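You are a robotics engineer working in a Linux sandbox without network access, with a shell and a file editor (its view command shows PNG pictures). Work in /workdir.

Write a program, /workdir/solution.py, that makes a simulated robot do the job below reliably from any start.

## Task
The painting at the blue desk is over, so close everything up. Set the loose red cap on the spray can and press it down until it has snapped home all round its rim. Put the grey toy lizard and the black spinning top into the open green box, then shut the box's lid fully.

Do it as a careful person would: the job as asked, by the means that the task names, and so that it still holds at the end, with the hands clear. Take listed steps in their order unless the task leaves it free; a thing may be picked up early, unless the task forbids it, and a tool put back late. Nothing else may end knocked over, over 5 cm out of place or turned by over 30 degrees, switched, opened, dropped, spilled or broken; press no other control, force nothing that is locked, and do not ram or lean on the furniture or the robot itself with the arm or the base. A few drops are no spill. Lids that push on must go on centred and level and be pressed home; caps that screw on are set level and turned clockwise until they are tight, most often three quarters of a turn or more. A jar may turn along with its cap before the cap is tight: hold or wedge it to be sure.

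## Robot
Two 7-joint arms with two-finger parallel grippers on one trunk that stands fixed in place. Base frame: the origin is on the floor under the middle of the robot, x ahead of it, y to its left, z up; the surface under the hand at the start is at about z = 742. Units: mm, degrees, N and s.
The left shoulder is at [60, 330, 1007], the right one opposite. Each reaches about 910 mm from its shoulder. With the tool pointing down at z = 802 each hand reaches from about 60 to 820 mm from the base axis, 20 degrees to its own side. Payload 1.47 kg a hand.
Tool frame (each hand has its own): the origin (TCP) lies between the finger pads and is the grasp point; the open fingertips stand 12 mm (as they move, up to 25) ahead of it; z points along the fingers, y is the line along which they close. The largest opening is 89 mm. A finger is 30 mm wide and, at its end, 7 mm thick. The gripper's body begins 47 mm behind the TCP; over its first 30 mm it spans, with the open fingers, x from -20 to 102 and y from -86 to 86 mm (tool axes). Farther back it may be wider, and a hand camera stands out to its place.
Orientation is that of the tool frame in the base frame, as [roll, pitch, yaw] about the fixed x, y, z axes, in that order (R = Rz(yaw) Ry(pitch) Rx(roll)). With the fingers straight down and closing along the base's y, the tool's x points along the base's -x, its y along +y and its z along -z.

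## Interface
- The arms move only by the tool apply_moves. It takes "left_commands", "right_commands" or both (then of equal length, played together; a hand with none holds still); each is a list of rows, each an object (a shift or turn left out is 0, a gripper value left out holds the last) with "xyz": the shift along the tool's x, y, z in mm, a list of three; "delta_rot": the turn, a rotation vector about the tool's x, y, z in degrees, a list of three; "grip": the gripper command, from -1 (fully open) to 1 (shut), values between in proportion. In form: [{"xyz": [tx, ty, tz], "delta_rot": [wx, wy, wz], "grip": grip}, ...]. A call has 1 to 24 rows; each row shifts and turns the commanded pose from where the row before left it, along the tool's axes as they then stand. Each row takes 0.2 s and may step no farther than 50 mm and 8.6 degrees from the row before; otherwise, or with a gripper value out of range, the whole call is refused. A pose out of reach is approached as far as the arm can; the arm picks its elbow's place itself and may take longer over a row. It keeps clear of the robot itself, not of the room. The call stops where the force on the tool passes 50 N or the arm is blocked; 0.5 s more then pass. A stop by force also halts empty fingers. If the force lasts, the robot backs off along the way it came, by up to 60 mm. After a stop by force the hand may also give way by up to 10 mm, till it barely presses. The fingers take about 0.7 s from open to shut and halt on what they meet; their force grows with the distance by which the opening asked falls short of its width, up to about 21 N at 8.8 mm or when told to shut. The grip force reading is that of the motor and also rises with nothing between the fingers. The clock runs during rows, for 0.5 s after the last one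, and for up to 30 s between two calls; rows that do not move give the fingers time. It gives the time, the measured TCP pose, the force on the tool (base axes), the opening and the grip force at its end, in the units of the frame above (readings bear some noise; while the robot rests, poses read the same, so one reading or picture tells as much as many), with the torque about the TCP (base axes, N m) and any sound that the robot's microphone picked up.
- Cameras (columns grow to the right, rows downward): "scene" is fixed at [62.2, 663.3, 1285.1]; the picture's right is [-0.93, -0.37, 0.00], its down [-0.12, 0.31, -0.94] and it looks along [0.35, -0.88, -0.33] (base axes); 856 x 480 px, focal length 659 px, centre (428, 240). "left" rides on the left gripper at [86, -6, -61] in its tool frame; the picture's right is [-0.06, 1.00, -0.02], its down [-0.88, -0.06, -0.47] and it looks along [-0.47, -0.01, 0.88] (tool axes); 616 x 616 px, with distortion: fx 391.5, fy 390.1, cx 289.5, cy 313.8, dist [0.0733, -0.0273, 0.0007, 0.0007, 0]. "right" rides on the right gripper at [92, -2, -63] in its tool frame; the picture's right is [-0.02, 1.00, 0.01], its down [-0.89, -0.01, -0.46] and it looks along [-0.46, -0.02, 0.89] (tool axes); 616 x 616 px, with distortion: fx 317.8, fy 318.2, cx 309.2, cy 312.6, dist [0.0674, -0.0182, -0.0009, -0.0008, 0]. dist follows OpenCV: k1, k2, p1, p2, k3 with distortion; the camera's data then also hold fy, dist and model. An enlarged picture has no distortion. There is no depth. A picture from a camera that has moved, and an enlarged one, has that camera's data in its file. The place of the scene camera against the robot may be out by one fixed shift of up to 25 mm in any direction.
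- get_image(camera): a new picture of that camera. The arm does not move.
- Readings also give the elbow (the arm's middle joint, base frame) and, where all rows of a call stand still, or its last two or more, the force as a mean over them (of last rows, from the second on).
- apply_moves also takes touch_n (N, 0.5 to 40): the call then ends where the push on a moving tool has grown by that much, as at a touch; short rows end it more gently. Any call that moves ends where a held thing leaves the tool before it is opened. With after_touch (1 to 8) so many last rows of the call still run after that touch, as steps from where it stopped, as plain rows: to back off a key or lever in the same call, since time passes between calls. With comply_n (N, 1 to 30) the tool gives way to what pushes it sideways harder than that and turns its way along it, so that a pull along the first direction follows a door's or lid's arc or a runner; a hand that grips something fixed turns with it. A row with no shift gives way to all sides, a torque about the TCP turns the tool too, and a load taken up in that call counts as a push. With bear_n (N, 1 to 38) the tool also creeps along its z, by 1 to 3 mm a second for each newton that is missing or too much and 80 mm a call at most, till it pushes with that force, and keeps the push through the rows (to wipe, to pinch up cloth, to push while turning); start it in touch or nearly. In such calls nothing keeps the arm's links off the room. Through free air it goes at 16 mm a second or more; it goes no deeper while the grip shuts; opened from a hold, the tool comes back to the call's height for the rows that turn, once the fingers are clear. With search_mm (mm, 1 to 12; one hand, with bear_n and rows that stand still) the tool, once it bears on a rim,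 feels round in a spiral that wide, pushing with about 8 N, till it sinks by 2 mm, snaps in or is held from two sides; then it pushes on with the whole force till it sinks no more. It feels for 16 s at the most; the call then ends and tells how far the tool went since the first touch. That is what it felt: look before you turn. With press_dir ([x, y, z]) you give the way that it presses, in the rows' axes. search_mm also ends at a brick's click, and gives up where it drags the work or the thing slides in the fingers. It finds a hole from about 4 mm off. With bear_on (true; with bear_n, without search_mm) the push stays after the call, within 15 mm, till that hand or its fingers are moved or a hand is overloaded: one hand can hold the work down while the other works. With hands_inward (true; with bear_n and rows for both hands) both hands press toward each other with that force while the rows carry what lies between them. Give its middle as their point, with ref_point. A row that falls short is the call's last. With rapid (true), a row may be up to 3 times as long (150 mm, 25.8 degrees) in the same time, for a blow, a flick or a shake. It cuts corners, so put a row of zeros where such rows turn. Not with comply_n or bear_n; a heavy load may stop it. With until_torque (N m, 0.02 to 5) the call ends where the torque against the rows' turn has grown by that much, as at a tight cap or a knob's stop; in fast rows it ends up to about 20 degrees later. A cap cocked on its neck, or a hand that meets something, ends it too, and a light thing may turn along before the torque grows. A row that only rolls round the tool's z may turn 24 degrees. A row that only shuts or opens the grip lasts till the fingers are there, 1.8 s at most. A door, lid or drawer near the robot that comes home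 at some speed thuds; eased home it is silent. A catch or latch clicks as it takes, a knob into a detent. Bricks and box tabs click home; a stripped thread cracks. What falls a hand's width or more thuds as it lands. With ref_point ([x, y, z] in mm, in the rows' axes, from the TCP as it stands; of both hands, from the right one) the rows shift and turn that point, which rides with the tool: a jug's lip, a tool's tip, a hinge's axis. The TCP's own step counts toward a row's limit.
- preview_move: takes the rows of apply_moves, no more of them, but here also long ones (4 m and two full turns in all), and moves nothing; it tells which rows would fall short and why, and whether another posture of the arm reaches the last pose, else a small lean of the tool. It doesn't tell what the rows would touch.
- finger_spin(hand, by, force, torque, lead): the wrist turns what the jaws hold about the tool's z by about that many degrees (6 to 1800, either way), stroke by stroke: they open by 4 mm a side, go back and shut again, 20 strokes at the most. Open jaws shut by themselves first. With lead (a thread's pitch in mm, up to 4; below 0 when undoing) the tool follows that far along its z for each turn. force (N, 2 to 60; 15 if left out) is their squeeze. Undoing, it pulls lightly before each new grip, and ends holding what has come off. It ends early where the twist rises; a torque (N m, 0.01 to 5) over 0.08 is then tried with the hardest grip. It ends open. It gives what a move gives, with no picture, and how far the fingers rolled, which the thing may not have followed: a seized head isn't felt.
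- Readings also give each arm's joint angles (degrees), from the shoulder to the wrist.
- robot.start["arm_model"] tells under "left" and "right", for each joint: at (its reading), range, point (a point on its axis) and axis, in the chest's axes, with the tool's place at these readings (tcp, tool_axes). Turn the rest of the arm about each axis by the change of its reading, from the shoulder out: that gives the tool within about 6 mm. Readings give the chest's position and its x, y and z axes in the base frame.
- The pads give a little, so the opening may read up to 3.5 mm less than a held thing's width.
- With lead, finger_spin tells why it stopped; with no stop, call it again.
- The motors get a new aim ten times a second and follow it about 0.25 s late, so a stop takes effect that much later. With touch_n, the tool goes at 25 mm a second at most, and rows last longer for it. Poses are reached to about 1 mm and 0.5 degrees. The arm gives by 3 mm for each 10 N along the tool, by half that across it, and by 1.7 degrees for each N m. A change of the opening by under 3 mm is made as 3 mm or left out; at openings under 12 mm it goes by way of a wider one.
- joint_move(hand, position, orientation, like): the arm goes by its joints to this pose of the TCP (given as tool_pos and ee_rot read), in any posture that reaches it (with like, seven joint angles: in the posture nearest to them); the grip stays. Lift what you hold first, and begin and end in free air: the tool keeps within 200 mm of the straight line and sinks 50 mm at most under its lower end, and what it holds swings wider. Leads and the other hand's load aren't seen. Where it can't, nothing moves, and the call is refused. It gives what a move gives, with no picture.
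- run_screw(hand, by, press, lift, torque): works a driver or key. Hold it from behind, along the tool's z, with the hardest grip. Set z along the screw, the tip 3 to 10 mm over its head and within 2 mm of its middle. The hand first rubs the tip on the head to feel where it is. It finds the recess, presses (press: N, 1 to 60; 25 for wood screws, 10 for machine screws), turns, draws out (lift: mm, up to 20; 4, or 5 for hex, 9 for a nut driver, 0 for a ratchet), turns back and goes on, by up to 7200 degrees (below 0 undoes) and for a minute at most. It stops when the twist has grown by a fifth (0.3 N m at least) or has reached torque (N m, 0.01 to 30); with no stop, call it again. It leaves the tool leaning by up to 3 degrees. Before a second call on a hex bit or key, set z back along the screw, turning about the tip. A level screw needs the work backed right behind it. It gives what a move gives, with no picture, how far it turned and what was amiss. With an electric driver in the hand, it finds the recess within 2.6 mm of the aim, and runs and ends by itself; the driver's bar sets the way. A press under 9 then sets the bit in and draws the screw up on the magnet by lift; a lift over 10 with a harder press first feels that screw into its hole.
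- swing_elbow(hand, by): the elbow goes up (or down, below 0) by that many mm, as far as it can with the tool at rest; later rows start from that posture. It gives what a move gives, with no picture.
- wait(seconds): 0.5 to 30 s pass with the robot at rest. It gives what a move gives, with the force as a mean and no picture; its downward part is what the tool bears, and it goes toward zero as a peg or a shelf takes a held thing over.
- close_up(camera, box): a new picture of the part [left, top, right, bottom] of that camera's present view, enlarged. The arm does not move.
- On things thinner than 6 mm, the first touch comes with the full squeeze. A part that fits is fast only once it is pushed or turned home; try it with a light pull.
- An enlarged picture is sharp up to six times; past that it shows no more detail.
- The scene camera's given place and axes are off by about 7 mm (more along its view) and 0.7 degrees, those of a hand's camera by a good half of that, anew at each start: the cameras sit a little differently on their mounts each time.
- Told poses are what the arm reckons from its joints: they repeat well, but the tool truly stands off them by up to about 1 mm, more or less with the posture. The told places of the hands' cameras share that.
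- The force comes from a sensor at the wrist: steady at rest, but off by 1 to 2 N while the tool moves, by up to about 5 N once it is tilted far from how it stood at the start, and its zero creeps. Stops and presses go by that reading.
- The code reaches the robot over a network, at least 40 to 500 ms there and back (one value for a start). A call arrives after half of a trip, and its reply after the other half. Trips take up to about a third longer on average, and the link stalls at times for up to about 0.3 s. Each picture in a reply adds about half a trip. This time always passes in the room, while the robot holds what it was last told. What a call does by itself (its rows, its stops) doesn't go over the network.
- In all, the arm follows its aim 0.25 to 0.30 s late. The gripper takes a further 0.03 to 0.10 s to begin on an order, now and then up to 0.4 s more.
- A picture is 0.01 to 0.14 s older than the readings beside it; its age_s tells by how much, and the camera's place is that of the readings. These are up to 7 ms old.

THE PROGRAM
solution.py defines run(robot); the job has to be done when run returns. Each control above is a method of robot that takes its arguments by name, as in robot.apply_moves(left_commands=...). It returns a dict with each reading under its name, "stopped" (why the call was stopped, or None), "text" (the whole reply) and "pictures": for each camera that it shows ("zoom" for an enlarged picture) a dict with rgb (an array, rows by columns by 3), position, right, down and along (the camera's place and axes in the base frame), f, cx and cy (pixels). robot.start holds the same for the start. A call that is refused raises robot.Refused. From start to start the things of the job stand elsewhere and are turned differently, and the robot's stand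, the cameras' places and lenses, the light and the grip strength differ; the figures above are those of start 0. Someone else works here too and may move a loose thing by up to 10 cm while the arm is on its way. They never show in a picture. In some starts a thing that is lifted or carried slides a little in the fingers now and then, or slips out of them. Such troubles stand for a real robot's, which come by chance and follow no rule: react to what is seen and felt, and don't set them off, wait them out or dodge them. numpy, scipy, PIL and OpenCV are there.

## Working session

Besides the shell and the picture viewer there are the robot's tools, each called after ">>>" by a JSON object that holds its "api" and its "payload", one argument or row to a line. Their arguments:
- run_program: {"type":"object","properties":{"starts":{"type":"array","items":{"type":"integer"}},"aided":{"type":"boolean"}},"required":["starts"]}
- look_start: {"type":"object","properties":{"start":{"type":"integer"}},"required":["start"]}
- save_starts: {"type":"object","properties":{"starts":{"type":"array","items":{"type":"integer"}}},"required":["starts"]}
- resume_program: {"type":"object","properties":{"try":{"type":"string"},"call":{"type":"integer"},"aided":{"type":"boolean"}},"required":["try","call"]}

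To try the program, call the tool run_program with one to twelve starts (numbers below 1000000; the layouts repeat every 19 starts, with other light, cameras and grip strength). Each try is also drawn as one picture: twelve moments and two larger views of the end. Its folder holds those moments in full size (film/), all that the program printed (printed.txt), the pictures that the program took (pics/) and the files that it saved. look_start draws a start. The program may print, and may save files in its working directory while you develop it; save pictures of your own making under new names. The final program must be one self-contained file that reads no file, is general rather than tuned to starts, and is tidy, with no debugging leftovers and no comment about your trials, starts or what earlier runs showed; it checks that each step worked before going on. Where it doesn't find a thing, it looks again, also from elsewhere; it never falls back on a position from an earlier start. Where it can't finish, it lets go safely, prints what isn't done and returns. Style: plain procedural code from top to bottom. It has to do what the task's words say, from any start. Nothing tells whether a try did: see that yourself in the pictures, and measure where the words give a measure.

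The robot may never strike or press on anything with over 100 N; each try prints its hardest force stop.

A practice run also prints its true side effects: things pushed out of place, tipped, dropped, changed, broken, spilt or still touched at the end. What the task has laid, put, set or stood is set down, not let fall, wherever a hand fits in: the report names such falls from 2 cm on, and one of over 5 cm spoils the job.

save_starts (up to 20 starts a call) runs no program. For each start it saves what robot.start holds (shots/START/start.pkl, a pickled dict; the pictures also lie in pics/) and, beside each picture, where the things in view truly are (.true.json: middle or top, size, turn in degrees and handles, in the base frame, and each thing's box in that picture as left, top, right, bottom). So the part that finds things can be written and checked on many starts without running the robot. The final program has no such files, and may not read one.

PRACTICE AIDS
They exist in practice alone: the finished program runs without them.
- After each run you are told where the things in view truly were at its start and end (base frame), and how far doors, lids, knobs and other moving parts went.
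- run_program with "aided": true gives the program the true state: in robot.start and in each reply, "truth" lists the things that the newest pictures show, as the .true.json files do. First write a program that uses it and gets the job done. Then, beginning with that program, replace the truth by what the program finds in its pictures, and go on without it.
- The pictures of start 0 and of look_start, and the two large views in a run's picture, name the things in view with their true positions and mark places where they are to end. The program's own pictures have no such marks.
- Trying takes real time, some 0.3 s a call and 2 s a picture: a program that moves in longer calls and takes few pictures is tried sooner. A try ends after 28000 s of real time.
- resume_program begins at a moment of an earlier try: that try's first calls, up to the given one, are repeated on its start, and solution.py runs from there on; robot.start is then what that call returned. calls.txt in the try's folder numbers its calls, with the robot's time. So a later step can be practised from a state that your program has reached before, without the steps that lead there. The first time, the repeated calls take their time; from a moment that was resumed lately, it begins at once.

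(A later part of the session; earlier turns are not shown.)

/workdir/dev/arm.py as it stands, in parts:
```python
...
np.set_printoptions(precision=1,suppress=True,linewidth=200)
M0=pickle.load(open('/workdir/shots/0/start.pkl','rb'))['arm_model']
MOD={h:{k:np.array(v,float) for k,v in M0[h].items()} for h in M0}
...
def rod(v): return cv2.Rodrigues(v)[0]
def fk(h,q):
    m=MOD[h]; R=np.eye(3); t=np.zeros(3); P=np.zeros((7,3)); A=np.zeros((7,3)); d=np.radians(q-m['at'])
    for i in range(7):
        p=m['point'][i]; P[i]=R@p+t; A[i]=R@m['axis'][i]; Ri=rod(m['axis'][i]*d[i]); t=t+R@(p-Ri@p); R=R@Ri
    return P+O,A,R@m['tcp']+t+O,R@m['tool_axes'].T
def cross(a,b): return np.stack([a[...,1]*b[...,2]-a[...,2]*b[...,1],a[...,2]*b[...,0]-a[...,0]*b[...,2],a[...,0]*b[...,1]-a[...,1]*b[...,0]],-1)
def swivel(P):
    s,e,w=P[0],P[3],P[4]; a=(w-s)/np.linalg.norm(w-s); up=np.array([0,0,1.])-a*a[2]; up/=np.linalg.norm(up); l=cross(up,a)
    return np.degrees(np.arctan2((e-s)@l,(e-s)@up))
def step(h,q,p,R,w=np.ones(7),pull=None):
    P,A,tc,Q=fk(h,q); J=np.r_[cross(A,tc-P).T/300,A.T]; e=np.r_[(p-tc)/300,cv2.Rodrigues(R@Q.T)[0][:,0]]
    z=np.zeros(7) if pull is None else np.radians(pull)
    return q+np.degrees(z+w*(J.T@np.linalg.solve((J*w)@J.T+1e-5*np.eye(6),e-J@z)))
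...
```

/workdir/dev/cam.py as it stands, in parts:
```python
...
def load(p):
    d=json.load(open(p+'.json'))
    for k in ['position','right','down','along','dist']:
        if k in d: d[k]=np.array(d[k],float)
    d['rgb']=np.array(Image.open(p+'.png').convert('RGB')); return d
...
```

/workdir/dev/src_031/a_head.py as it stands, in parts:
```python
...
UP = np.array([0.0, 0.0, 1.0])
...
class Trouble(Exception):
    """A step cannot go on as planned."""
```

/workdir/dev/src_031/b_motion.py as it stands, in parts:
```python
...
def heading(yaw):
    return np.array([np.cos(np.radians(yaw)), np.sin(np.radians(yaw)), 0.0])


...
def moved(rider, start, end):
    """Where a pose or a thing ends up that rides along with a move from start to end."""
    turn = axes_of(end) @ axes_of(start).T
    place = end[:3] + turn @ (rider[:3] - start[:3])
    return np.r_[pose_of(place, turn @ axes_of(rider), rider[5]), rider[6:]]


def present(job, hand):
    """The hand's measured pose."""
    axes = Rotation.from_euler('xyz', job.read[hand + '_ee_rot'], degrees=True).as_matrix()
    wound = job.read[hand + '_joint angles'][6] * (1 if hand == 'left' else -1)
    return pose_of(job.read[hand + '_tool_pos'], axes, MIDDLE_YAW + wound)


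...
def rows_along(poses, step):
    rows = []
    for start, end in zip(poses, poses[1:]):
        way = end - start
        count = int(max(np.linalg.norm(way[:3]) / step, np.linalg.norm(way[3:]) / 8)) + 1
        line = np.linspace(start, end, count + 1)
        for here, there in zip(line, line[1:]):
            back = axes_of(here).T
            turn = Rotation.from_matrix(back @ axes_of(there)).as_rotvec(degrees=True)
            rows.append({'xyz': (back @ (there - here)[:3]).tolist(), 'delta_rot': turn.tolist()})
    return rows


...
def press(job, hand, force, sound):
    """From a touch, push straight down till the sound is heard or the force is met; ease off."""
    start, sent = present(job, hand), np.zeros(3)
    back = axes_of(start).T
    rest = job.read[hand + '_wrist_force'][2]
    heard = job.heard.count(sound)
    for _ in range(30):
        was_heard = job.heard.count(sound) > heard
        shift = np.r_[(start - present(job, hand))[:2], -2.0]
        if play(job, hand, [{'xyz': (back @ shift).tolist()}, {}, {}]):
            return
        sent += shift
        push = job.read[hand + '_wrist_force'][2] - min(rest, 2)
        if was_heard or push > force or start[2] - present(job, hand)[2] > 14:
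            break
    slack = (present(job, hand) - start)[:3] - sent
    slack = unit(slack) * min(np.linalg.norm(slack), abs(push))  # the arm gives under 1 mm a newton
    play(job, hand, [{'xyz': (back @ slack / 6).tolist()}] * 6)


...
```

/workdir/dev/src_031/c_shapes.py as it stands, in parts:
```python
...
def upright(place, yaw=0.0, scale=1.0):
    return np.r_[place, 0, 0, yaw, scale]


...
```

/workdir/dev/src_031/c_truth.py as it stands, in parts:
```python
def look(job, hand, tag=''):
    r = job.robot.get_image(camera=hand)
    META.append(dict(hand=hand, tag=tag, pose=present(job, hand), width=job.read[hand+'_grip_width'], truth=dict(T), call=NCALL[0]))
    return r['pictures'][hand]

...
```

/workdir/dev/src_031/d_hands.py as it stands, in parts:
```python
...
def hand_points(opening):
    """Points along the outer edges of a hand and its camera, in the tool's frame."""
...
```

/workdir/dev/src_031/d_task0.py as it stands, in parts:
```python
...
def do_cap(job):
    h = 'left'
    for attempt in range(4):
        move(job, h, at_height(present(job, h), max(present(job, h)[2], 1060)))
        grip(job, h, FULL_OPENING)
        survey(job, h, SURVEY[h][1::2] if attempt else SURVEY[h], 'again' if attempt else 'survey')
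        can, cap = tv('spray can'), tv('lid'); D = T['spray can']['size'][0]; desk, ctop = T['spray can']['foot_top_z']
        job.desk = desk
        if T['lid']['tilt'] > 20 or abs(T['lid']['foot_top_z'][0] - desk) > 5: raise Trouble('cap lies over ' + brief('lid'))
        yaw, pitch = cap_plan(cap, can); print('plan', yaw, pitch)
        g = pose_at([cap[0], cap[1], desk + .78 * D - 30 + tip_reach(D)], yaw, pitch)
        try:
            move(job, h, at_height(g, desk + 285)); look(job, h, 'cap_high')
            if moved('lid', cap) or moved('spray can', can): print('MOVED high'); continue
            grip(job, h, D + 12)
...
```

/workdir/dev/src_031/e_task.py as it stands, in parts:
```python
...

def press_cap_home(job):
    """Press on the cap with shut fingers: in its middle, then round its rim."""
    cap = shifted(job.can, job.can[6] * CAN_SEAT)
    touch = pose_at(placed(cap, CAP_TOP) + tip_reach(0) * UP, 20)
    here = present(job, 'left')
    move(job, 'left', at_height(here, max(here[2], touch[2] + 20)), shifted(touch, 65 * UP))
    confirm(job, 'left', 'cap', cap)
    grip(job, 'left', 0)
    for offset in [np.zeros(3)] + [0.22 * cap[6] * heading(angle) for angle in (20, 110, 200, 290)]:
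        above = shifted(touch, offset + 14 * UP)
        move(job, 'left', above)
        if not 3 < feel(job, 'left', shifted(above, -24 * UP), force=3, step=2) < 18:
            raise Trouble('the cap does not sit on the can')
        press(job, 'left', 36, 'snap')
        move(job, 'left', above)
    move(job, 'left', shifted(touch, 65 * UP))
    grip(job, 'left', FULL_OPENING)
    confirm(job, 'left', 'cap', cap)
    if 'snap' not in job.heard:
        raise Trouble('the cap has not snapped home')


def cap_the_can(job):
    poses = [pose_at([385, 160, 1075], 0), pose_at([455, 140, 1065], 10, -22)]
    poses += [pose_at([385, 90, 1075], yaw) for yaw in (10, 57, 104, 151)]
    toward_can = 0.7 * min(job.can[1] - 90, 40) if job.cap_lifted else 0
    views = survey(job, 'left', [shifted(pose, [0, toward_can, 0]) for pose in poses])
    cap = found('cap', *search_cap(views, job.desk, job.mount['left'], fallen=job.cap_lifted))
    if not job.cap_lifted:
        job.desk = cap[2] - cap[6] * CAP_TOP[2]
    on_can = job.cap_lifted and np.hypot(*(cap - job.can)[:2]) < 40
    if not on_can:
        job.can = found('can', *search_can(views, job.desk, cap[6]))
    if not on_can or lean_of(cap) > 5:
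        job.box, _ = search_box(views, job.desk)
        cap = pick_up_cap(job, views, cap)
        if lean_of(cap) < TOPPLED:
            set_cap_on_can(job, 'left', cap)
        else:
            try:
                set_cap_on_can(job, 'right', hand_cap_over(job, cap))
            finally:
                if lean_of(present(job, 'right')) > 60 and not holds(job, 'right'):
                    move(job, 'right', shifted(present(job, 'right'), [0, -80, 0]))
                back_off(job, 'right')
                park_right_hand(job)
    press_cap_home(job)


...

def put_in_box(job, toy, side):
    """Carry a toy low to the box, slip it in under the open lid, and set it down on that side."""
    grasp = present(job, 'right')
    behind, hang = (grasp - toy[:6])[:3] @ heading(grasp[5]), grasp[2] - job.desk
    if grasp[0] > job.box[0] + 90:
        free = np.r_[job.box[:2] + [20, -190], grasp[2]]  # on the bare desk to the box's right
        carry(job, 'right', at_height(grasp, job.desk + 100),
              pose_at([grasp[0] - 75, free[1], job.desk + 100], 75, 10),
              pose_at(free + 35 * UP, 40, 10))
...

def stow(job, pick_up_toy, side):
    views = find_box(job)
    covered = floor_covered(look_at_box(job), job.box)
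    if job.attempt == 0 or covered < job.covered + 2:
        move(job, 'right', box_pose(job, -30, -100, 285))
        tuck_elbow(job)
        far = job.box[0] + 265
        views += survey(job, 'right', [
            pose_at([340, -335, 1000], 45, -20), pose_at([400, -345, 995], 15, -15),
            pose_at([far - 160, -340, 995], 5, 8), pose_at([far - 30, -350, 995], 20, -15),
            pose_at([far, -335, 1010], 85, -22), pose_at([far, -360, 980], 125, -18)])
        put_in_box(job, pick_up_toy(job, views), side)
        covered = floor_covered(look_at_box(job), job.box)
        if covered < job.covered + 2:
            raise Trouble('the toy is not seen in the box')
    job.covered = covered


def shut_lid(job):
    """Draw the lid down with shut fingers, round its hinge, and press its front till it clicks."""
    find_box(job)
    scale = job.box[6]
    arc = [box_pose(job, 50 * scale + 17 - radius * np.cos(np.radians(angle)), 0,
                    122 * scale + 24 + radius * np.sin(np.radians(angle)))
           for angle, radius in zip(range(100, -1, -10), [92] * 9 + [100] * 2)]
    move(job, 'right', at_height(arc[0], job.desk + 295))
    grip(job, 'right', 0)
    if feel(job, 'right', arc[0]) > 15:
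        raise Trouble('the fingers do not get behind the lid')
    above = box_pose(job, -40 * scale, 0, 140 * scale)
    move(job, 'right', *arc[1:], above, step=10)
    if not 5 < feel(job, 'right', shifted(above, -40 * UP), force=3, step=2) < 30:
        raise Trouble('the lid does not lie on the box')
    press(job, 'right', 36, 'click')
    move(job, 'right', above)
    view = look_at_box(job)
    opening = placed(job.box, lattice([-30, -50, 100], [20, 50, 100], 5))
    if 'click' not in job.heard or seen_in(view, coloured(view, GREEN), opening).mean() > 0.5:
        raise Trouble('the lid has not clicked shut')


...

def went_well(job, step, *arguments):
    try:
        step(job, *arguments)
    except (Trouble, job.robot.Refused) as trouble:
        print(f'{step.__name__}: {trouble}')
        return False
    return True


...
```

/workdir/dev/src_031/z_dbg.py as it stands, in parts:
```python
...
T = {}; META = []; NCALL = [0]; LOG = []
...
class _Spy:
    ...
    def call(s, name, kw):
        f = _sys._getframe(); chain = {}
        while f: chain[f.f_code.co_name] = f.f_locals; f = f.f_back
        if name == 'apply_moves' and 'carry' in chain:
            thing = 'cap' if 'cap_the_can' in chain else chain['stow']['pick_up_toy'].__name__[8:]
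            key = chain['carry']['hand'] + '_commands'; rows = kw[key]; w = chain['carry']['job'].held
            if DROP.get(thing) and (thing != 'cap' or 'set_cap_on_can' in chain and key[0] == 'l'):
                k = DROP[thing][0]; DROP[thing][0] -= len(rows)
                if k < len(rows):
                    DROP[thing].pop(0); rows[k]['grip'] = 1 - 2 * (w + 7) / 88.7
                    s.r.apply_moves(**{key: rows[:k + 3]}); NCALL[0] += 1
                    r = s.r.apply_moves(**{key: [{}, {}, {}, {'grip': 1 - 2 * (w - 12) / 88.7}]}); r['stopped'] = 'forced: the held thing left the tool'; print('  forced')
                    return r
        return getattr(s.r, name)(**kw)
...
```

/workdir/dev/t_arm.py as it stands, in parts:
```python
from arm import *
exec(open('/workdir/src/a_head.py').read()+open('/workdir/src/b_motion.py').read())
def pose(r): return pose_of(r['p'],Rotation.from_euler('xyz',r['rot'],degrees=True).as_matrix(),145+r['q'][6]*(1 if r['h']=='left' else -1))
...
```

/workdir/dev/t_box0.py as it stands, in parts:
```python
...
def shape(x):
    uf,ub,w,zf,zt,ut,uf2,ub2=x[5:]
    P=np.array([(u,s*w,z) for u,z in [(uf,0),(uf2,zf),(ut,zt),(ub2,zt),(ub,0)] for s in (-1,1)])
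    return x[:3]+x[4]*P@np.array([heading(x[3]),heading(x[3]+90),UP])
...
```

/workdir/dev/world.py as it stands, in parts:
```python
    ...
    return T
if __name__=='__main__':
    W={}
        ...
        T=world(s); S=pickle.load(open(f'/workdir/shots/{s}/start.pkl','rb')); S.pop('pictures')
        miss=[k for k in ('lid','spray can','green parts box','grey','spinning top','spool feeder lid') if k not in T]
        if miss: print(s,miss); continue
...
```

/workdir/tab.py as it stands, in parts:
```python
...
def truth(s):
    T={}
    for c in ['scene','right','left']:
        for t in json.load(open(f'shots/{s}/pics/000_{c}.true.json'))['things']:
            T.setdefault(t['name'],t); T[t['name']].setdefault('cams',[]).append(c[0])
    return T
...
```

```bash
cd /workdir/dev; cat > mock.py <<'E'
"""Kinematics-only run of the whole program; perception replaced by truth."""
import sys,collections
from arm import *
import arm
W=pickle.load(open('/workdir/dev/worlds.pkl','rb'))
SRC=sys.argv[3] if len(sys.argv)>3 else '/workdir/src'
G={}
for f in 'a_head b_motion c_camera c_shapes c_things d_hands e_task'.split(): exec(compile(open(f'{SRC}/{f}.py').read(),f,'exec'),G)
from types import SimpleNamespace as NS
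from scipy.spatial.transform import Rotation
g=NS(**G); UP=g.UP
def ceil(p): return ((1456+0.724*(p[...,1]+183))-p[...,2])*0.81
HP=g.hand_points(60)
def chain():
    f=sys._getframe(); c={}
    while f:
        if f.f_code.co_filename in ('d_hands','e_task','b_motion'): c.setdefault(f.f_code.co_name,f)
        f=f.f_back
    return c
def tag():
    c=chain(); return '<'.join(f'{k}:{f.f_lineno}' for k,f in c.items() if k not in('play','move','feel','carry','note','went_well','persist','run','survey','grip'))[:60]
class Mock:
    class Refused(Exception): pass
    def __init__(s,S,rng,slip):
        s.q={h:np.array(S[h+'_joint angles'],float) for h in('left','right')}; s.w={'left':88.7,'right':88.7}; s.rec=[]; s.rng=rng; s.slip=slip; s.start=s.read(); s.start['arm_model']=S['arm_model']; s.log=[]; s.rows=0
    def read(s,stopped=None):
        r={'stopped':stopped}
        for h in s.q:
            P,A,t,R=fk(h,s.q[h]); r.update({h+'_tool_pos':t,h+'_ee_rot':Rotation.from_matrix(R).as_euler('xyz',degrees=True),h+'_joint angles':s.q[h].copy(),h+'_elbow':P[3],h+'_grip_width':s.w[h],h+'_wrist_force':np.zeros(3)})
        return r
    def mark(s,h,tg):
        P,A,t,R=fk(h,s.q[h]); lo,hi=MOD[h]['range'].T; m=np.minimum(s.q[h]-lo,hi-s.q[h])
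        s.rec.append((h,tg,np.r_[m,min(ceil(P[3]),ceil(P[4]))-52,ceil(t+HP@R.T).min(),swivel(P)*(1 if h=='right' else -1)],t))
    def apply_moves(s,left_commands=None,right_commands=None,**kw):
        h='left' if left_commands else 'right'; rows=left_commands or right_commands; _,_,p,R=fk(h,s.q[h]); tg=tag(); c=chain(); lo,hi=MOD[h]['range'].T; stopped=None
        for k,row in enumerate(rows):
            if 'grip' in row: s.w[h]=(1-row['grip'])*44.35+(12 if s.gripping else 0)
            d=np.array(row.get('xyz',[0,0,0]),float); w=np.radians(row.get('delta_rot',[0,0,0]))
            if not(d.any() or w.any()): continue
            s.rows+=1; n=int(max(np.linalg.norm(d)/12,np.linalg.norm(w)/.05))+1; d=R@d
            for _ in range(n):
                p=p+d/n; R=R@rod(w/n); q=step(h,s.q[h],p,R); bad=(q<lo)|(q>hi)
                if bad.any(): q=step(h,s.q[h],p,R,np.where(bad,1e-4,1.))
                s.q[h]=np.clip(s.q[h]+np.clip(q-s.q[h],-15,15),lo,hi)
            if k==len(rows)-1: s.q[h]=np.clip(step(h,s.q[h],p,R),lo,hi)
            s.mark(h,tg)
            if 'carry' in c and s.rng.random()<s.slip: s.drop(c,p); s.w[h]-=12; stopped='the held thing left the tool'; break
        s.log.append((h,tg,np.int32(p),np.int32(s.q[h]),np.int32(s.rec[-1][2][-3:]) if s.rec else 0,stopped))
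        return s.read(stopped)
    gripping=False
    def drop(s,c,p):
        name='cap' if 'cap_the_can' in c else c['stow'].f_locals['pick_up_toy'].__name__[8:]; t=s.things[name]
        t[:2]=p[:2]+s.rng.normal(0,15 if name=='lizard' else 35,2); t[5]=s.rng.uniform(0,360); b=s.things['box']
        if name!='cap' and t[1]>b[1]-130: t[1]=b[1]-130-s.rng.uniform(0,60)
        t[0]=max(t[0],250)
        if name=='top' and s.rng.random()<.5: t[2]=s.desk+24; t[3:5]=71*g.heading(t[5])[:2]
        if name=='cap' and s.rng.random()<.3: t[2]=s.desk+32; t[3:5]=90*g.heading(t[5])[:2]; t[5]=0
    def swing_elbow(s,hand,by):
        h=hand; P,A,p,R=fk(h,s.q[h]); z=P[3][2]+by; tg=tag(); lo,hi=MOD[h]['range'].T
        for _ in range(80):
            P,A,t,_=fk(h,s.q[h]); J=np.r_[cross(A,t-P).T/300,A.T]; n=np.linalg.svd(J)[2][6]; dz=np.radians((cross(A[:3],P[3]-P[:3]).T@n[:3])[2])
            if abs(z-P[3][2])<3 or abs(dz)<.05: break
            q=step(h,s.q[h]+n*np.clip((z-P[3][2])/dz,-3,3),p,R)
            if (q<lo).any() or (q>hi).any(): break
            s.q[h]=q
        s.mark(h,tg); s.log.append((h,'swing '+tg,np.int32(p),np.int32(s.q[h]),np.int32(s.rec[-1][2][-3:]),None)); return s.read()
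    def wait(s,**k): return s.read()
ONE=np.ones(6)
def play_one(seed,slip=None,wide=True):
    rng=np.random.default_rng(seed); T,S=W[list(W)[seed%len(W)]]; desk=T['spray can']['foot_top_z'][0]; D=T['spray can']['size'][2]/2.7
    r=Mock(S,rng,(0.02 if rng.random()<.5 else 0) if slip is None else slip); r.desk=desk; b=T['green parts box']; xy=lambda k:np.array(T[k]['centre'][:2])
    th=r.things=dict(cap=g.upright([*xy('lid'),desk+.39*D],0,D),can=g.upright([*xy('spray can'),desk],0,D),box=g.upright([*xy('green parts box'),desk]+2.5*g.heading(b['yaw']+90),b['yaw']+90),
        lizard=g.upright([*xy('grey'),desk+4],T['grey']['yaw']+180),top=g.upright([*xy('spinning top'),desk+44]))
    if wide: th['box'][[0,1,5]]+=rng.uniform(-1,1,3)*[15,20,6]
    shove=rng.choice(['cap','lizard','top','','','','']); r.inbox=set(); out=[]
    def confirm(job,hand,name,thing):
        nonlocal shove
        if name==shove and 'pick_up' in chain():
            shove=''; th[name][:2]+=rng.uniform(40,100)*g.heading(rng.uniform(0,360))[:2]; raise g.Trouble('shoved')
        return NS(pose=g.present(job,hand))
    def clearest(job,grasps,space,*d):
        return min(grasps,key=lambda x:x[2]+(rng.uniform(0,60) if len(grasps)>15 else rng.uniform(0,15))+100*sum(np.exp(-np.sum(((x[0]-o)/[8,8,8,12,12,25])**2)) for o in job.failed))[:2]
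    def feel(job,hand,*p,**k):
        d=g.feel(job,hand,*p,**{**k,'step':12}); who=sys._getframe(1).f_code.co_name
        return 10 if who=='press_cap_home' or who=='shut_lid' and k else d
    def grip(job,hand,o,gently=False):
        r.gripping=gently and o<r.w[hand]; w=g.grip(job,hand,o); r.gripping=False
        c=chain()
        if 'let_go' in c and 'put_in_box' in c: r.inbox.add(c['stow'].f_locals['side'])
        return w
    def press(job,hand,f,sound): job.heard+=sound
    G.update(look=lambda job,hand:NS(pose=g.present(job,hand)),find_mount=lambda v:ONE,remount=lambda v,m:v,confirm=confirm,clearest=clearest,feel=feel,grip=grip,press=press,
        fit_outline=lambda v,o,t,*a,**k:(t,ONE),cap_in_hand=lambda v,c,gr:g.moved(c,gr,v.pose),blue_desk=lambda v:0,hidden=lambda v,b,p:np.zeros(p.shape[:-1],bool),nearness=lambda *a:0,
        space_round=lambda *a:np.zeros((1,1,1,3)),roomiest=lambda job,n,t,v,s,gr:clearest(job,gr,0),floor_covered=lambda *a:10*len(r.inbox),coloured=lambda *a:0,seen_in=lambda *a:0*ONE,
        print=lambda *a:(out.append(' '.join(a)),r.log.append(out[-1])),**{'search_'+k:(lambda *a,k=k,**kw:(th[k].copy(),ONE)) for k in th})
    G['run'](r); r.out=out; return r
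def summary(seed):
    r=play_one(seed); S={}
    for h,tg,v,t in r.rec:
        v=np.r_[v,-v[-1]]; S[h,tg]=np.minimum(S.get((h,tg),v),v)
    return seed,S,r.out,r.rows
if __name__=='__main__':
    if sys.argv[1]=='one':
        r=play_one(int(sys.argv[2])); print(r.things['box'])
        for l in r.log: print(*((l,) if isinstance(l,str) else [x for x in l if x is not None]))
    else:
        import multiprocessing as mp
        R=mp.Pool(2).map(summary,range(int(sys.argv[1]),int(sys.argv[2]))); A=collections.defaultdict(list); C=collections.defaultdict(list)
        for seed,S,out,_ in R:
            for k,v in S.items(): A[k].append(np.r_[v,seed])
            for o in set(re.sub(r'\[.*','',o) for o in out): C[o[:70]].append(seed)
        names='q1 q2 q3 q4 q5 q6 q7 ceil hceil swivel -swivel'.split(); lim=[8,8,8,8,8,8,6,30,15,-999,-110]
        for k,v in sorted(A.items()):
            v=np.array(v); bad=[f'{n} {v[:,i].min():.0f} (#{int(v[v[:,i].argmin(),-1])}, {(v[:,i]<lim[i]).sum()}/{len(v)})' for i,n in enumerate(names) if v[:,i].min()<lim[i]]
            if bad: print(k[0][0],k[1],*bad,sep=' | ')
        for o,s in sorted(C.items()): print(len(s),o,s[:6])
        print('rows',np.mean([x[3] for x in R]))
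E
export OMP_NUM_THREADS=1; time python mock.py 0 236
```

```text
l | back_off:161 | q1 0 (#132, 1/64) | q3 5 (#132, 1/64) | q7 0 (#132, 2/64)
l | cap_the_can:130 | q1 0 (#132, 3/236) | q7 0 (#132, 5/236)
l | change_hands:317 | q1 0 (#188, 4/236) | q3 6 (#132, 1/236)
l | hand_cap_over:85<cap_the_can:144 | q1 2 (#188, 1/13) | q7 1 (#54, 3/13)
l | hand_cap_over:98<cap_the_can:144 | q1 0 (#20, 1/13) | q3 0 (#20, 1/13) | q6 7 (#188, 1/13) | q7 3 (#188, 1/13)
l | pick_up:106<pick_up_cap:36<cap_the_can:139 | q1 0 (#132, 3/31) | q3 5 (#132, 1/31) | q7 0 (#132, 3/31)
l | pick_up:106<pick_up_cap:38<cap_the_can:139 | q7 0 (#56, 6/236)
l | pick_up:109<pick_up_cap:36<cap_the_can:139 | q1 0 (#132, 2/31) | q7 1 (#54, 3/31)
l | pick_up:109<pick_up_cap:38<cap_the_can:139 | q7 0 (#56, 9/236)
l | pick_up:111<pick_up_cap:36<cap_the_can:139 | q1 0 (#132, 2/31) | q4 8 (#88, 1/31) | q7 0 (#54, 4/31)
l | pick_up:111<pick_up_cap:38<cap_the_can:139 | q7 0 (#71, 15/236)
l | pick_up:117<pick_up_cap:36<cap_the_can:139 | q1 0 (#132, 1/31) | q4 8 (#88, 1/31) | q7 0 (#54, 4/31)
l | pick_up:117<pick_up_cap:38<cap_the_can:139 | q7 0 (#189, 9/236)
l | pick_up:120<pick_up_cap:36<cap_the_can:139 | q1 0 (#132, 1/31) | q4 6 (#88, 1/31) | q7 0 (#54, 4/31)
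l | pick_up:120<pick_up_cap:38<cap_the_can:139 | q7 0 (#49, 17/236)
l | pick_up_cap:46<cap_the_can:139 | q1 0 (#132, 1/236) | q4 6 (#88, 1/236) | q7 0 (#189, 15/236)
l | press_cap_home:109<cap_the_can:150 | q1 0 (#188, 4/236) | q3 3 (#20, 1/236) | q6 4 (#188, 1/236)
l | press_cap_home:114<cap_the_can:150 | q1 0 (#20, 4/236)
l | press_cap_home:115<cap_the_can:150 | q1 0 (#20, 4/236)
l | press_cap_home:118<cap_the_can:150 | q1 0 (#132, 4/236)
l | press_cap_home:119<cap_the_can:150 | q1 0 (#188, 4/236)
l | set_cap_on_can:67<cap_the_can:141 | q1 0 (#132, 1/232) | q7 0 (#132, 9/232)
r | back_off:156 | q3 0 (#14, 10/10) | q4 0 (#135, 3/10) | q7 0 (#14, 10/10) | ceil -71 (#35, 10/10)
r | back_off:157 | q7 3 (#14, 2/10) | ceil -63 (#35, 8/10)
r | back_off:161 | q1 0 (#33, 22/128) | q2 0 (#33, 19/128) | q3 0 (#1, 25/128) | q4 0 (#1, 21/128) | q5 0 (#1, 9/128) | q6 0 (#1, 15/128) | q7 0 (#12, 23/128) | ceil -72 (#210, 49/128) | hceil -88 (#191, 8/128) | -swivel -177 (#149, 10/128)
r | back_off:161<cap_the_can:148 | q7 0 (#188, 3/13)
r | find_box:167<stow:262 | q1 0 (#1, 17/236) | q2 0 (#1, 15/236) | q3 0 (#1, 30/236) | q4 0 (#1, 16/236) | q5 0 (#1, 10/236) | q6 0 (#1, 15/236) | q7 0 (#1, 32/236) | ceil -406 (#208, 36/236) | hceil -462 (#1, 12/236) | -swivel -179 (#226, 14/236)
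r | hand_cap_over:89<cap_the_can:144 | ceil -7 (#20, 13/13)
r | hand_cap_over:99<cap_the_can:144 | -swivel -137 (#20, 13/13)
r | look_at_box:173<stow:263 | q1 0 (#130, 1/236) | q3 0 (#12, 24/236) | q7 0 (#12, 23/236) | ceil -42 (#135, 24/236)
r | look_at_box:173<stow:273 | q2 7 (#235, 2/216) | q3 0 (#14, 2/216) | q7 0 (#14, 2/216) | ceil -25 (#73, 2/216) | -swivel -116 (#8, 13/216)
r | park_right_hand:312<cap_the_can:149 | q7 3 (#22, 2/13) | ceil 23 (#188, 4/13)
r | park_right_hand:312<get_ready:307 | ceil -73 (#57, 228/236) | hceil -70 (#20, 180/236)
r | pick_up:106<pick_up_lizard:210<stow:272 | q1 0 (#14, 8/230) | q3 0 (#152, 8/230) | q7 1 (#152, 1/230) | ceil -69 (#35, 7/230)
r | pick_up:106<pick_up_top:226<stow:272 | q1 4 (#12, 6/215) | q3 0 (#73, 7/215) | ceil -60 (#102, 79/215) | -swivel -117 (#164, 1/215)
r | pick_up:109<pick_up_lizard:210<stow:272 | q1 0 (#92, 20/230) | q3 0 (#152, 6/230) | q7 2 (#152, 1/230) | ceil -69 (#35, 6/230)
r | pick_up:109<pick_up_top:226<stow:272 | q1 3 (#75, 6/215) | q3 0 (#14, 6/215) | ceil -32 (#102, 82/215)
r | pick_up:111<pick_up_lizard:210<stow:272 | q1 0 (#110, 18/230) | q3 1 (#152, 6/230) | q7 2 (#152, 1/230) | ceil -72 (#35, 6/230)
r | pick_up:111<pick_up_top:226<stow:272 | q1 0 (#75, 6/215) | q2 0 (#164, 1/215) | q3 0 (#14, 6/215) | q4 0 (#164, 4/215) | ceil -47 (#102, 27/215)
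r | pick_up:117<pick_up_lizard:210<stow:272 | q1 0 (#110, 8/228) | q3 2 (#73, 6/228) | q7 3 (#152, 1/228) | ceil -71 (#35, 5/228)
r | pick_up:117<pick_up_top:226<stow:272 | q1 4 (#189, 3/215) | q3 0 (#14, 6/215) | q4 5 (#185, 2/215) | ceil -47 (#102, 7/215)
r | pick_up:120<pick_up_lizard:210<stow:272 | q1 0 (#73, 9/228) | q3 1 (#73, 6/228) | q7 4 (#152, 1/228) | ceil -70 (#35, 5/228)
r | pick_up:120<pick_up_top:226<stow:272 | q1 3 (#189, 3/215) | q3 0 (#73, 6/215) | q4 3 (#185, 3/215) | ceil -50 (#65, 7/215)
r | put_in_box:236<stow:272 | q1 0 (#92, 9/228) | q3 0 (#73, 5/228) | ceil -68 (#83, 9/228)
r | put_in_box:243<stow:272 | q1 7 (#230, 2/53) | q3 0 (#12, 6/53) | q4 3 (#185, 2/53) | q7 2 (#152, 1/53) | ceil -72 (#35, 9/53)
r | put_in_box:250<stow:272 | q1 2 (#83, 4/228) | q2 0 (#136, 21/228) | q3 0 (#14, 15/228) | q4 0 (#83, 112/228) | q7 0 (#14, 15/228) | ceil -67 (#35, 16/228) | -swivel -120 (#8, 20/228)
r | put_in_box:253<stow:272 | q2 0 (#136, 20/216) | q3 0 (#73, 2/216) | q7 2 (#14, 1/216) | ceil -6 (#73, 2/216) | -swivel -120 (#8, 18/216)
r | put_in_box:258<stow:272 | q2 0 (#136, 20/216) | q3 0 (#14, 2/216) | q7 1 (#14, 1/216) | ceil -12 (#73, 2/216) | -swivel -119 (#8, 20/216)
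r | set_cap_on_can:67<cap_the_can:144 | q7 0 (#188, 3/13)
r | set_cap_on_can:72<cap_the_can:144 | q7 0 (#188, 3/13)
r | set_cap_on_can:73<cap_the_can:144 | q7 0 (#188, 2/13)
r | stow:265 | q1 0 (#130, 1/236) | q3 1 (#75, 15/236) | q7 0 (#33, 13/236) | ceil -33 (#75, 18/236)
r | stow:268 | q1 0 (#1, 34/236) | q2 0 (#25, 1/236) | q3 0 (#12, 21/236) | q4 0 (#1, 26/236) | q5 0 (#25, 6/236) | q6 0 (#25, 1/236) | q7 0 (#1, 18/236) | ceil -291 (#2, 68/236) | hceil -343 (#2, 12/236)
r | tuck_elbow:169<park_right_hand:311<cap_the_can:149 | q7 0 (#188, 2/10)
r | tuck_elbow:169<park_right_hand:311<get_ready:307 | q7 0 (#34, 16/84) | ceil -94 (#20, 80/84) | hceil -98 (#20, 64/84)
r | tuck_elbow:169<pick_up:108<pick_up_top:226<stow:272 | ceil 21 (#5, 16/45)
r | tuck_elbow:169<put_in_box:244<stow:272 | ceil 11 (#14, 2/94)
r | tuck_elbow:169<stow:266 | q1 0 (#130, 1/132) | ceil -6 (#130, 1/132)
r | tuck_elbow:169<stow:268 | ceil 3 (#65, 3/221)
r | tuck_elbow:169<unwind:178<get_ready:305 | ceil 0 (#16, 4/8) | hceil 10 (#16, 4/8)
r | unwind:176<get_ready:305 | ceil -22 (#16, 8/8) | hceil 9 (#16, 4/8) | -swivel -124 (#16, 8/8)
204 Done: the can is capped, both toys are in the box, and its lid is shut [0, 2, 3, 4, 5, 6]
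20 Not done: putting the grey lizard into the box; putting the spinning t [1, 25, 33, 35, 51, 53]
12 Not done: putting the spinning top into the box; shutting the box [12, 14, 49, 65, 71, 73]
18 back_off: the right hand cannot reach  [1, 12, 25, 33, 49, 51]
37 cap_the_can: shoved [3, 7, 16, 17, 22, 23]
1 cap_the_can: the left hand cannot reach  [132]
1 cap_the_can: the way down to the cap is blocked [132]
34 cap_the_can: what was held has slipped from the fingers [3, 12, 20, 22, 32, 33]
57 stow: shoved [0, 1, 2, 13, 14, 20]
35 stow: the right hand cannot reach  [1, 12, 14, 25, 33, 35]
2 stow: the way down to the top is blocked [75, 164]
74 stow: what was held has slipped from the fingers [2, 3, 8, 11, 12, 18]
rows 670.7203389830509
real	1m25.560s
user	2m45.369s
sys	0m0.126s
```

```bash
cd /workdir/dev; cat opt_box5.py; echo ----; head -40 opt_box4.py; echo ---; head -30 opt_box3.py
```

```text
from opt_box4 import *
HH.update({w:hand(w) for w in (69,76)})
L=liz(0,69)[:,[1,0,2]]
for v,r in ((15,8.5),(10,6),(7,4),(4,2),(0,0)):
    print(v,r,ev([-1,v,13.5,r,-11,v/2,22],[(69,L,41,0),(69,L,35,0),(22,liz(0,22),41,0),(22,liz(12,22),41,12),(22,liz(-12,22),41,-12),(22,liz(24,22),41,24),(22,liz(-24,22),41,-24)]))
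for v,r in ((20,8.5),(25,8.5),(25,11),(30,12)):
    print(v,r,ev([-1,v,13.5,r,-11,v/2,22],[(22,liz(0,22),41,0),(22,liz(0,22),35,0),(22,liz(12,22),41,12),(22,liz(-12,22),41,-12),(22,liz(24,22),41,24),(22,liz(-24,22),41,-24)]))
r=differential_evolution(lambda x:-(ev(x,[(69,L,38,0)])).min(),[(-12,8),(0,20),(4,20),(-5,12),(-25,0),(-10,20),(14,26)],seed=1,maxiter=15,popsize=6,polish=False); print(r.x,-r.fun)
----
from opt_box2 import *
def row(u,v,z,p,r): return np.array([u,v,z,27,p,r],float)
an=np.linspace(0,6.28,30); C=np.c_[np.cos(an),np.sin(an),0*an]
def liz(s,w): t=tip(w)-3; return np.vstack([seg((s-34,0,t+1),(s+34,0,t+1)),seg((s-14,-20,t+1),(s-14,20,t+1)),seg((s+14,-20,t+1),(s+14,20,t+1))])
def side(sgn):
    t=tip(50)-8; ax=np.array([sgn*.945,0,.326]); e1=np.array([0,1,0]); e2=np.cross(ax,e1); c=np.cos(an)[:,None]*e1+np.sin(an)[:,None]*e2
    return np.vstack([25*c,11*c+41*ax])+[0,0,t]
def ev(x,cases):
    out=[]
    for w,Ob,z,b in cases:
        W=[row(u+.4*b,v,zz,p+.2*b,x[3]) for u,v,zz,p in((x[0],x[1],z,x[2]),(x[4],x[5],120,x[6]),(x[4]-17,x[5],170,x[6]))]
        out.append(min(path(W,np.vstack([HH[w],Ob])),cl(HH[w+7]@Rm(*W[0][3:]).T+W[0][:3])))
    return np.array(out)
HH={w:hand(w) for w in(12,19,22,29,40,47,50,57)}
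LZ=[(40,liz(b,40),41,b) for b in(14,-14)]+[(12,liz(b,12),41,b) for b in(28.5,-28.5)]
TP=[(50,np.vstack([25*C+[0,0,18],11*C+[0,0,56]]),59,0),(22,np.vstack([11*C+[0,0,15],25*C+[0,0,58]]),63,0),(50,side(1),54,12),(50,side(-1),54,-12)]
if __name__=="__main__": r=differential_evolution(lambda x:-(ev(x,LZ)+[0,0,3,3]).min(),[(-8,4),(13,20),(8,16),(5,9),(-25,0),(0,20),(14,26)],seed=1,maxiter=15,popsize=6,polish=False); print(r.x,ev(r.x,LZ))
if __name__=="__main__": r=differential_evolution(lambda x:-(ev(x,TP)+[0,1,3,3]).min(),[(-12,4),(-20,-15),(10,15),(-9,-4),(-28,0),(-20,5),(14,26)],seed=1,maxiter=15,popsize=6,polish=False); print(r.x,ev(r.x,TP))
---
from opt_box2 import *
def row(u,v,z,p,r): return np.array([u,v,z,27,p,r],float)
L=[row(0,13,41,14,8),row(-9,11,120,20,8),row(-26,9,160,20,8)]; Tp=[row(-15,-19,59,10,-6),row(-14,-13,125,13,-6),row(-25,-10,180,16,-3)]
def worst(W,A):
    out=[]
    for a,b in zip(W,W[1:]):
        for t in np.linspace(0,1,5):
            w=a+t*(b-a); X=A@Rm(*w[3:]).T+w[:3]; c=ni.map_coordinates(D,(X+O).T,order=1,mode='nearest'); out.append((w[2],c.min(),*A[c.argmin()],*X[c.argmin()]))
    print(np.array(out))
worst(Tp,hand(50)); worst(Tp[:2],hand(57))
an=np.linspace(0,6.28,30); C=np.c_[np.cos(an),np.sin(an),0*an]
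def liz(s,w): t=tip(w)-3; return np.vstack([seg((s-34,0,t+1),(s+34,0,t+1)),seg((s-14,-20,t+1),(s-14,20,t+1)),seg((s+14,-20,t+1),(s+14,20,t+1))])
def opt(name,w,Ob,z):
    H=hand(w+7); A=np.vstack([hand(w),Ob])
    def ways(x): return [row(x[0],x[1],z,x[2],x[3]),row(x[4],x[5],120,x[6],x[3]),row(x[4]-17,x[5],170,x[6],x[3])]
    def f(x):
        W=ways(x); return -min(path(W,A),cl(H@Rm(*W[0][3:]).T+W[0][:3]))
    r=differential_evolution(f,[(-25,20),(-25,25),(0,20),(-9,9),(-30,20),(-25,25),(5,30)],seed=1,maxiter=25,popsize=8,polish=False); print(name,r.x,round(-r.fun,1),flush=True)
opt('top',50,np.vstack([25*C+[0,0,18],11*C+[0,0,56]]),59)
opt('upside',22,np.vstack([11*C+[0,0,15],25*C+[0,0,58]]),63)
for s in(28.5,-28.5): opt('tail %g'%s,12,liz(s,12),43)
for sgn in(1,-1):
    t=tip(50)-8; ax=np.array([sgn*.945,0,.326]); e1=np.array([0,1,0]); e2=np.cross(ax,e1); c=np.cos(an)[:,None]*e1+np.sin(an)[:,None]*e2
    opt('side %d'%sgn,50,np.vstack([25*c,11*c+41*ax])+[0,0,t],54)
```

```bash
cd /workdir/dev; sed '/__main__/,$d' opt_box2.py; echo ---; sed '/__main__/,$d' opt_box.py | head -40
```

```text
from opt_box import *
from scipy import ndimage as ni
occ=np.ones((330,260,330),bool); O=np.array([200,130,0])
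for k in(.97,1.05):
    a,b=50.5*k,75*k
    P=[B[k>1].data[B[k>1].data[:,2]<=119*k]]
    for v in np.arange(-b,b,1.):
        P+= [seg((a-5,v,120*k),(a+1,v,146*k),1),seg((a+1,v,146*k),(a-27,v,235*k),1)]
    P=np.round(np.vstack(P)+O).astype(int); occ[tuple(P.T)]=False
D=ni.distance_transform_edt(occ).astype(np.float32)
def cl(X): return ni.map_coordinates(D,(X+O).T,order=1,mode='nearest').min()
def place(x,Ob):
    R=Rm(*x[2:5]); o=Ob@R.T; return np.array([x[0],x[1],3.5-o[:,2].min()]),R
def final(x,H,Ob):
    p,R=place(x,Ob); X=H@R.T+p
    return min(cl(np.vstack([X-R[:,2]*d for d in (0,3,6,9,12,16,20,24,29,35,42,50,65,80,120)])),cl(Ob@R.T+p))
def path(W,A):
    m=99
    for a,b in zip(W,W[1:]):
        for t in np.linspace(0,1,16):
            w=a+t*(b-a); m=min(m,cl(A@Rm(*w[3:]).T+w[:3]))
    return m
np.set_printoptions(precision=1,suppress=True)
---
import numpy as np
from scipy.spatial.transform import Rotation as Rot
from scipy.spatial import cKDTree
from scipy.optimize import differential_evolution
def tip(w): return 12+np.sqrt(55**2-(w/2-8.9)**2)-42.04
def seg(a,b,st=3):
    a,b=np.array(a,float),np.array(b,float); return np.linspace(a,b,int(np.linalg.norm(b-a)/st)+2)
def hand(w):
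    t=tip(w); h=w/2; P=[]
    for sx in(-1,1):
      for sy in(-1,1):
        m=np.array([sx,sy,1])
        for a,b in [((16,h+8,t),(16,h+8,t-42)),((9,h+15,t-9),(9,h+15,t-42)),((14,h+18.5,t-47),(9,h+18.5,t-47)),((9,h+18,t-46),(7,58.5+.325*w,t-78)),((7,58.5+.325*w,t-78),(7,52,-88)),
                    ((20,0,-49),(20,44,-49)),((20,44,-49),(21,52,-60)),((21,52,-60),(32,48,-150)),((0,52,-60),(21,52,-60)),((21,0,-60),(40,0,-160)),((45,0,-170),(50,0,-250)),((32,32,-170),(36,36,-250))]:
            P.append(seg(a,b)*m)
    for sy in(-1,1):
        P+= [seg((-56,18*sy,-90),(-56,18*sy,-135)),seg((72,20*sy,-68),(105,20*sy,-58)),seg((28,10*sy,-120),(80,10*sy,-88))]
    return np.vstack(P)
def box(k=.97):
    a,b=50.5*k,75*k; P=[]   # inner faces, origin inner centre on the desk
    for g in (0,4):
      for u in np.arange(-a-g,a+g+.1,1):
        H=min(119*k,70*k+(u+a+4)*np.tan(np.radians(32)))
        for s in(-1,1): P.append(seg((u,s*(b+g),0),(u,s*(b+g),H),1.5))
      for v in np.arange(-b,b,1.5):
        P.append(seg((-a-g,v,0),(-a-g,v,72*k),1.5)); P.append(seg((a+g,v,0),(a+g,v,119*k),1.5))
    for v in np.arange(-b,b,1.5): P.append(seg((a-5,v,120*k),(a-5-22,v,235*k),1.5))
    return cKDTree(np.vstack(P))
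B=[box(.97),box(1.05)]
def Rm(yaw,pitch,roll): return (Rot.from_rotvec([roll,-pitch,0],degrees=True)*Rot.from_euler('z',yaw,degrees=True)).as_matrix()@np.diag([-1.,1,-1])
def clear(x,H,O,drop):
    R=Rm(*x[2:]); o=O@R.T; p=np.array([x[0],x[1],3.5+drop-o[:,2].min()])
    X=np.vstack([H@R.T,o])+p
    X=np.vstack([X-R[:,2]*d for d in (0,5,10,16,24,35,50,80,120)])
    return min(b.query(X,distance_upper_bound=25)[0].min() for b in B),p[2]
```

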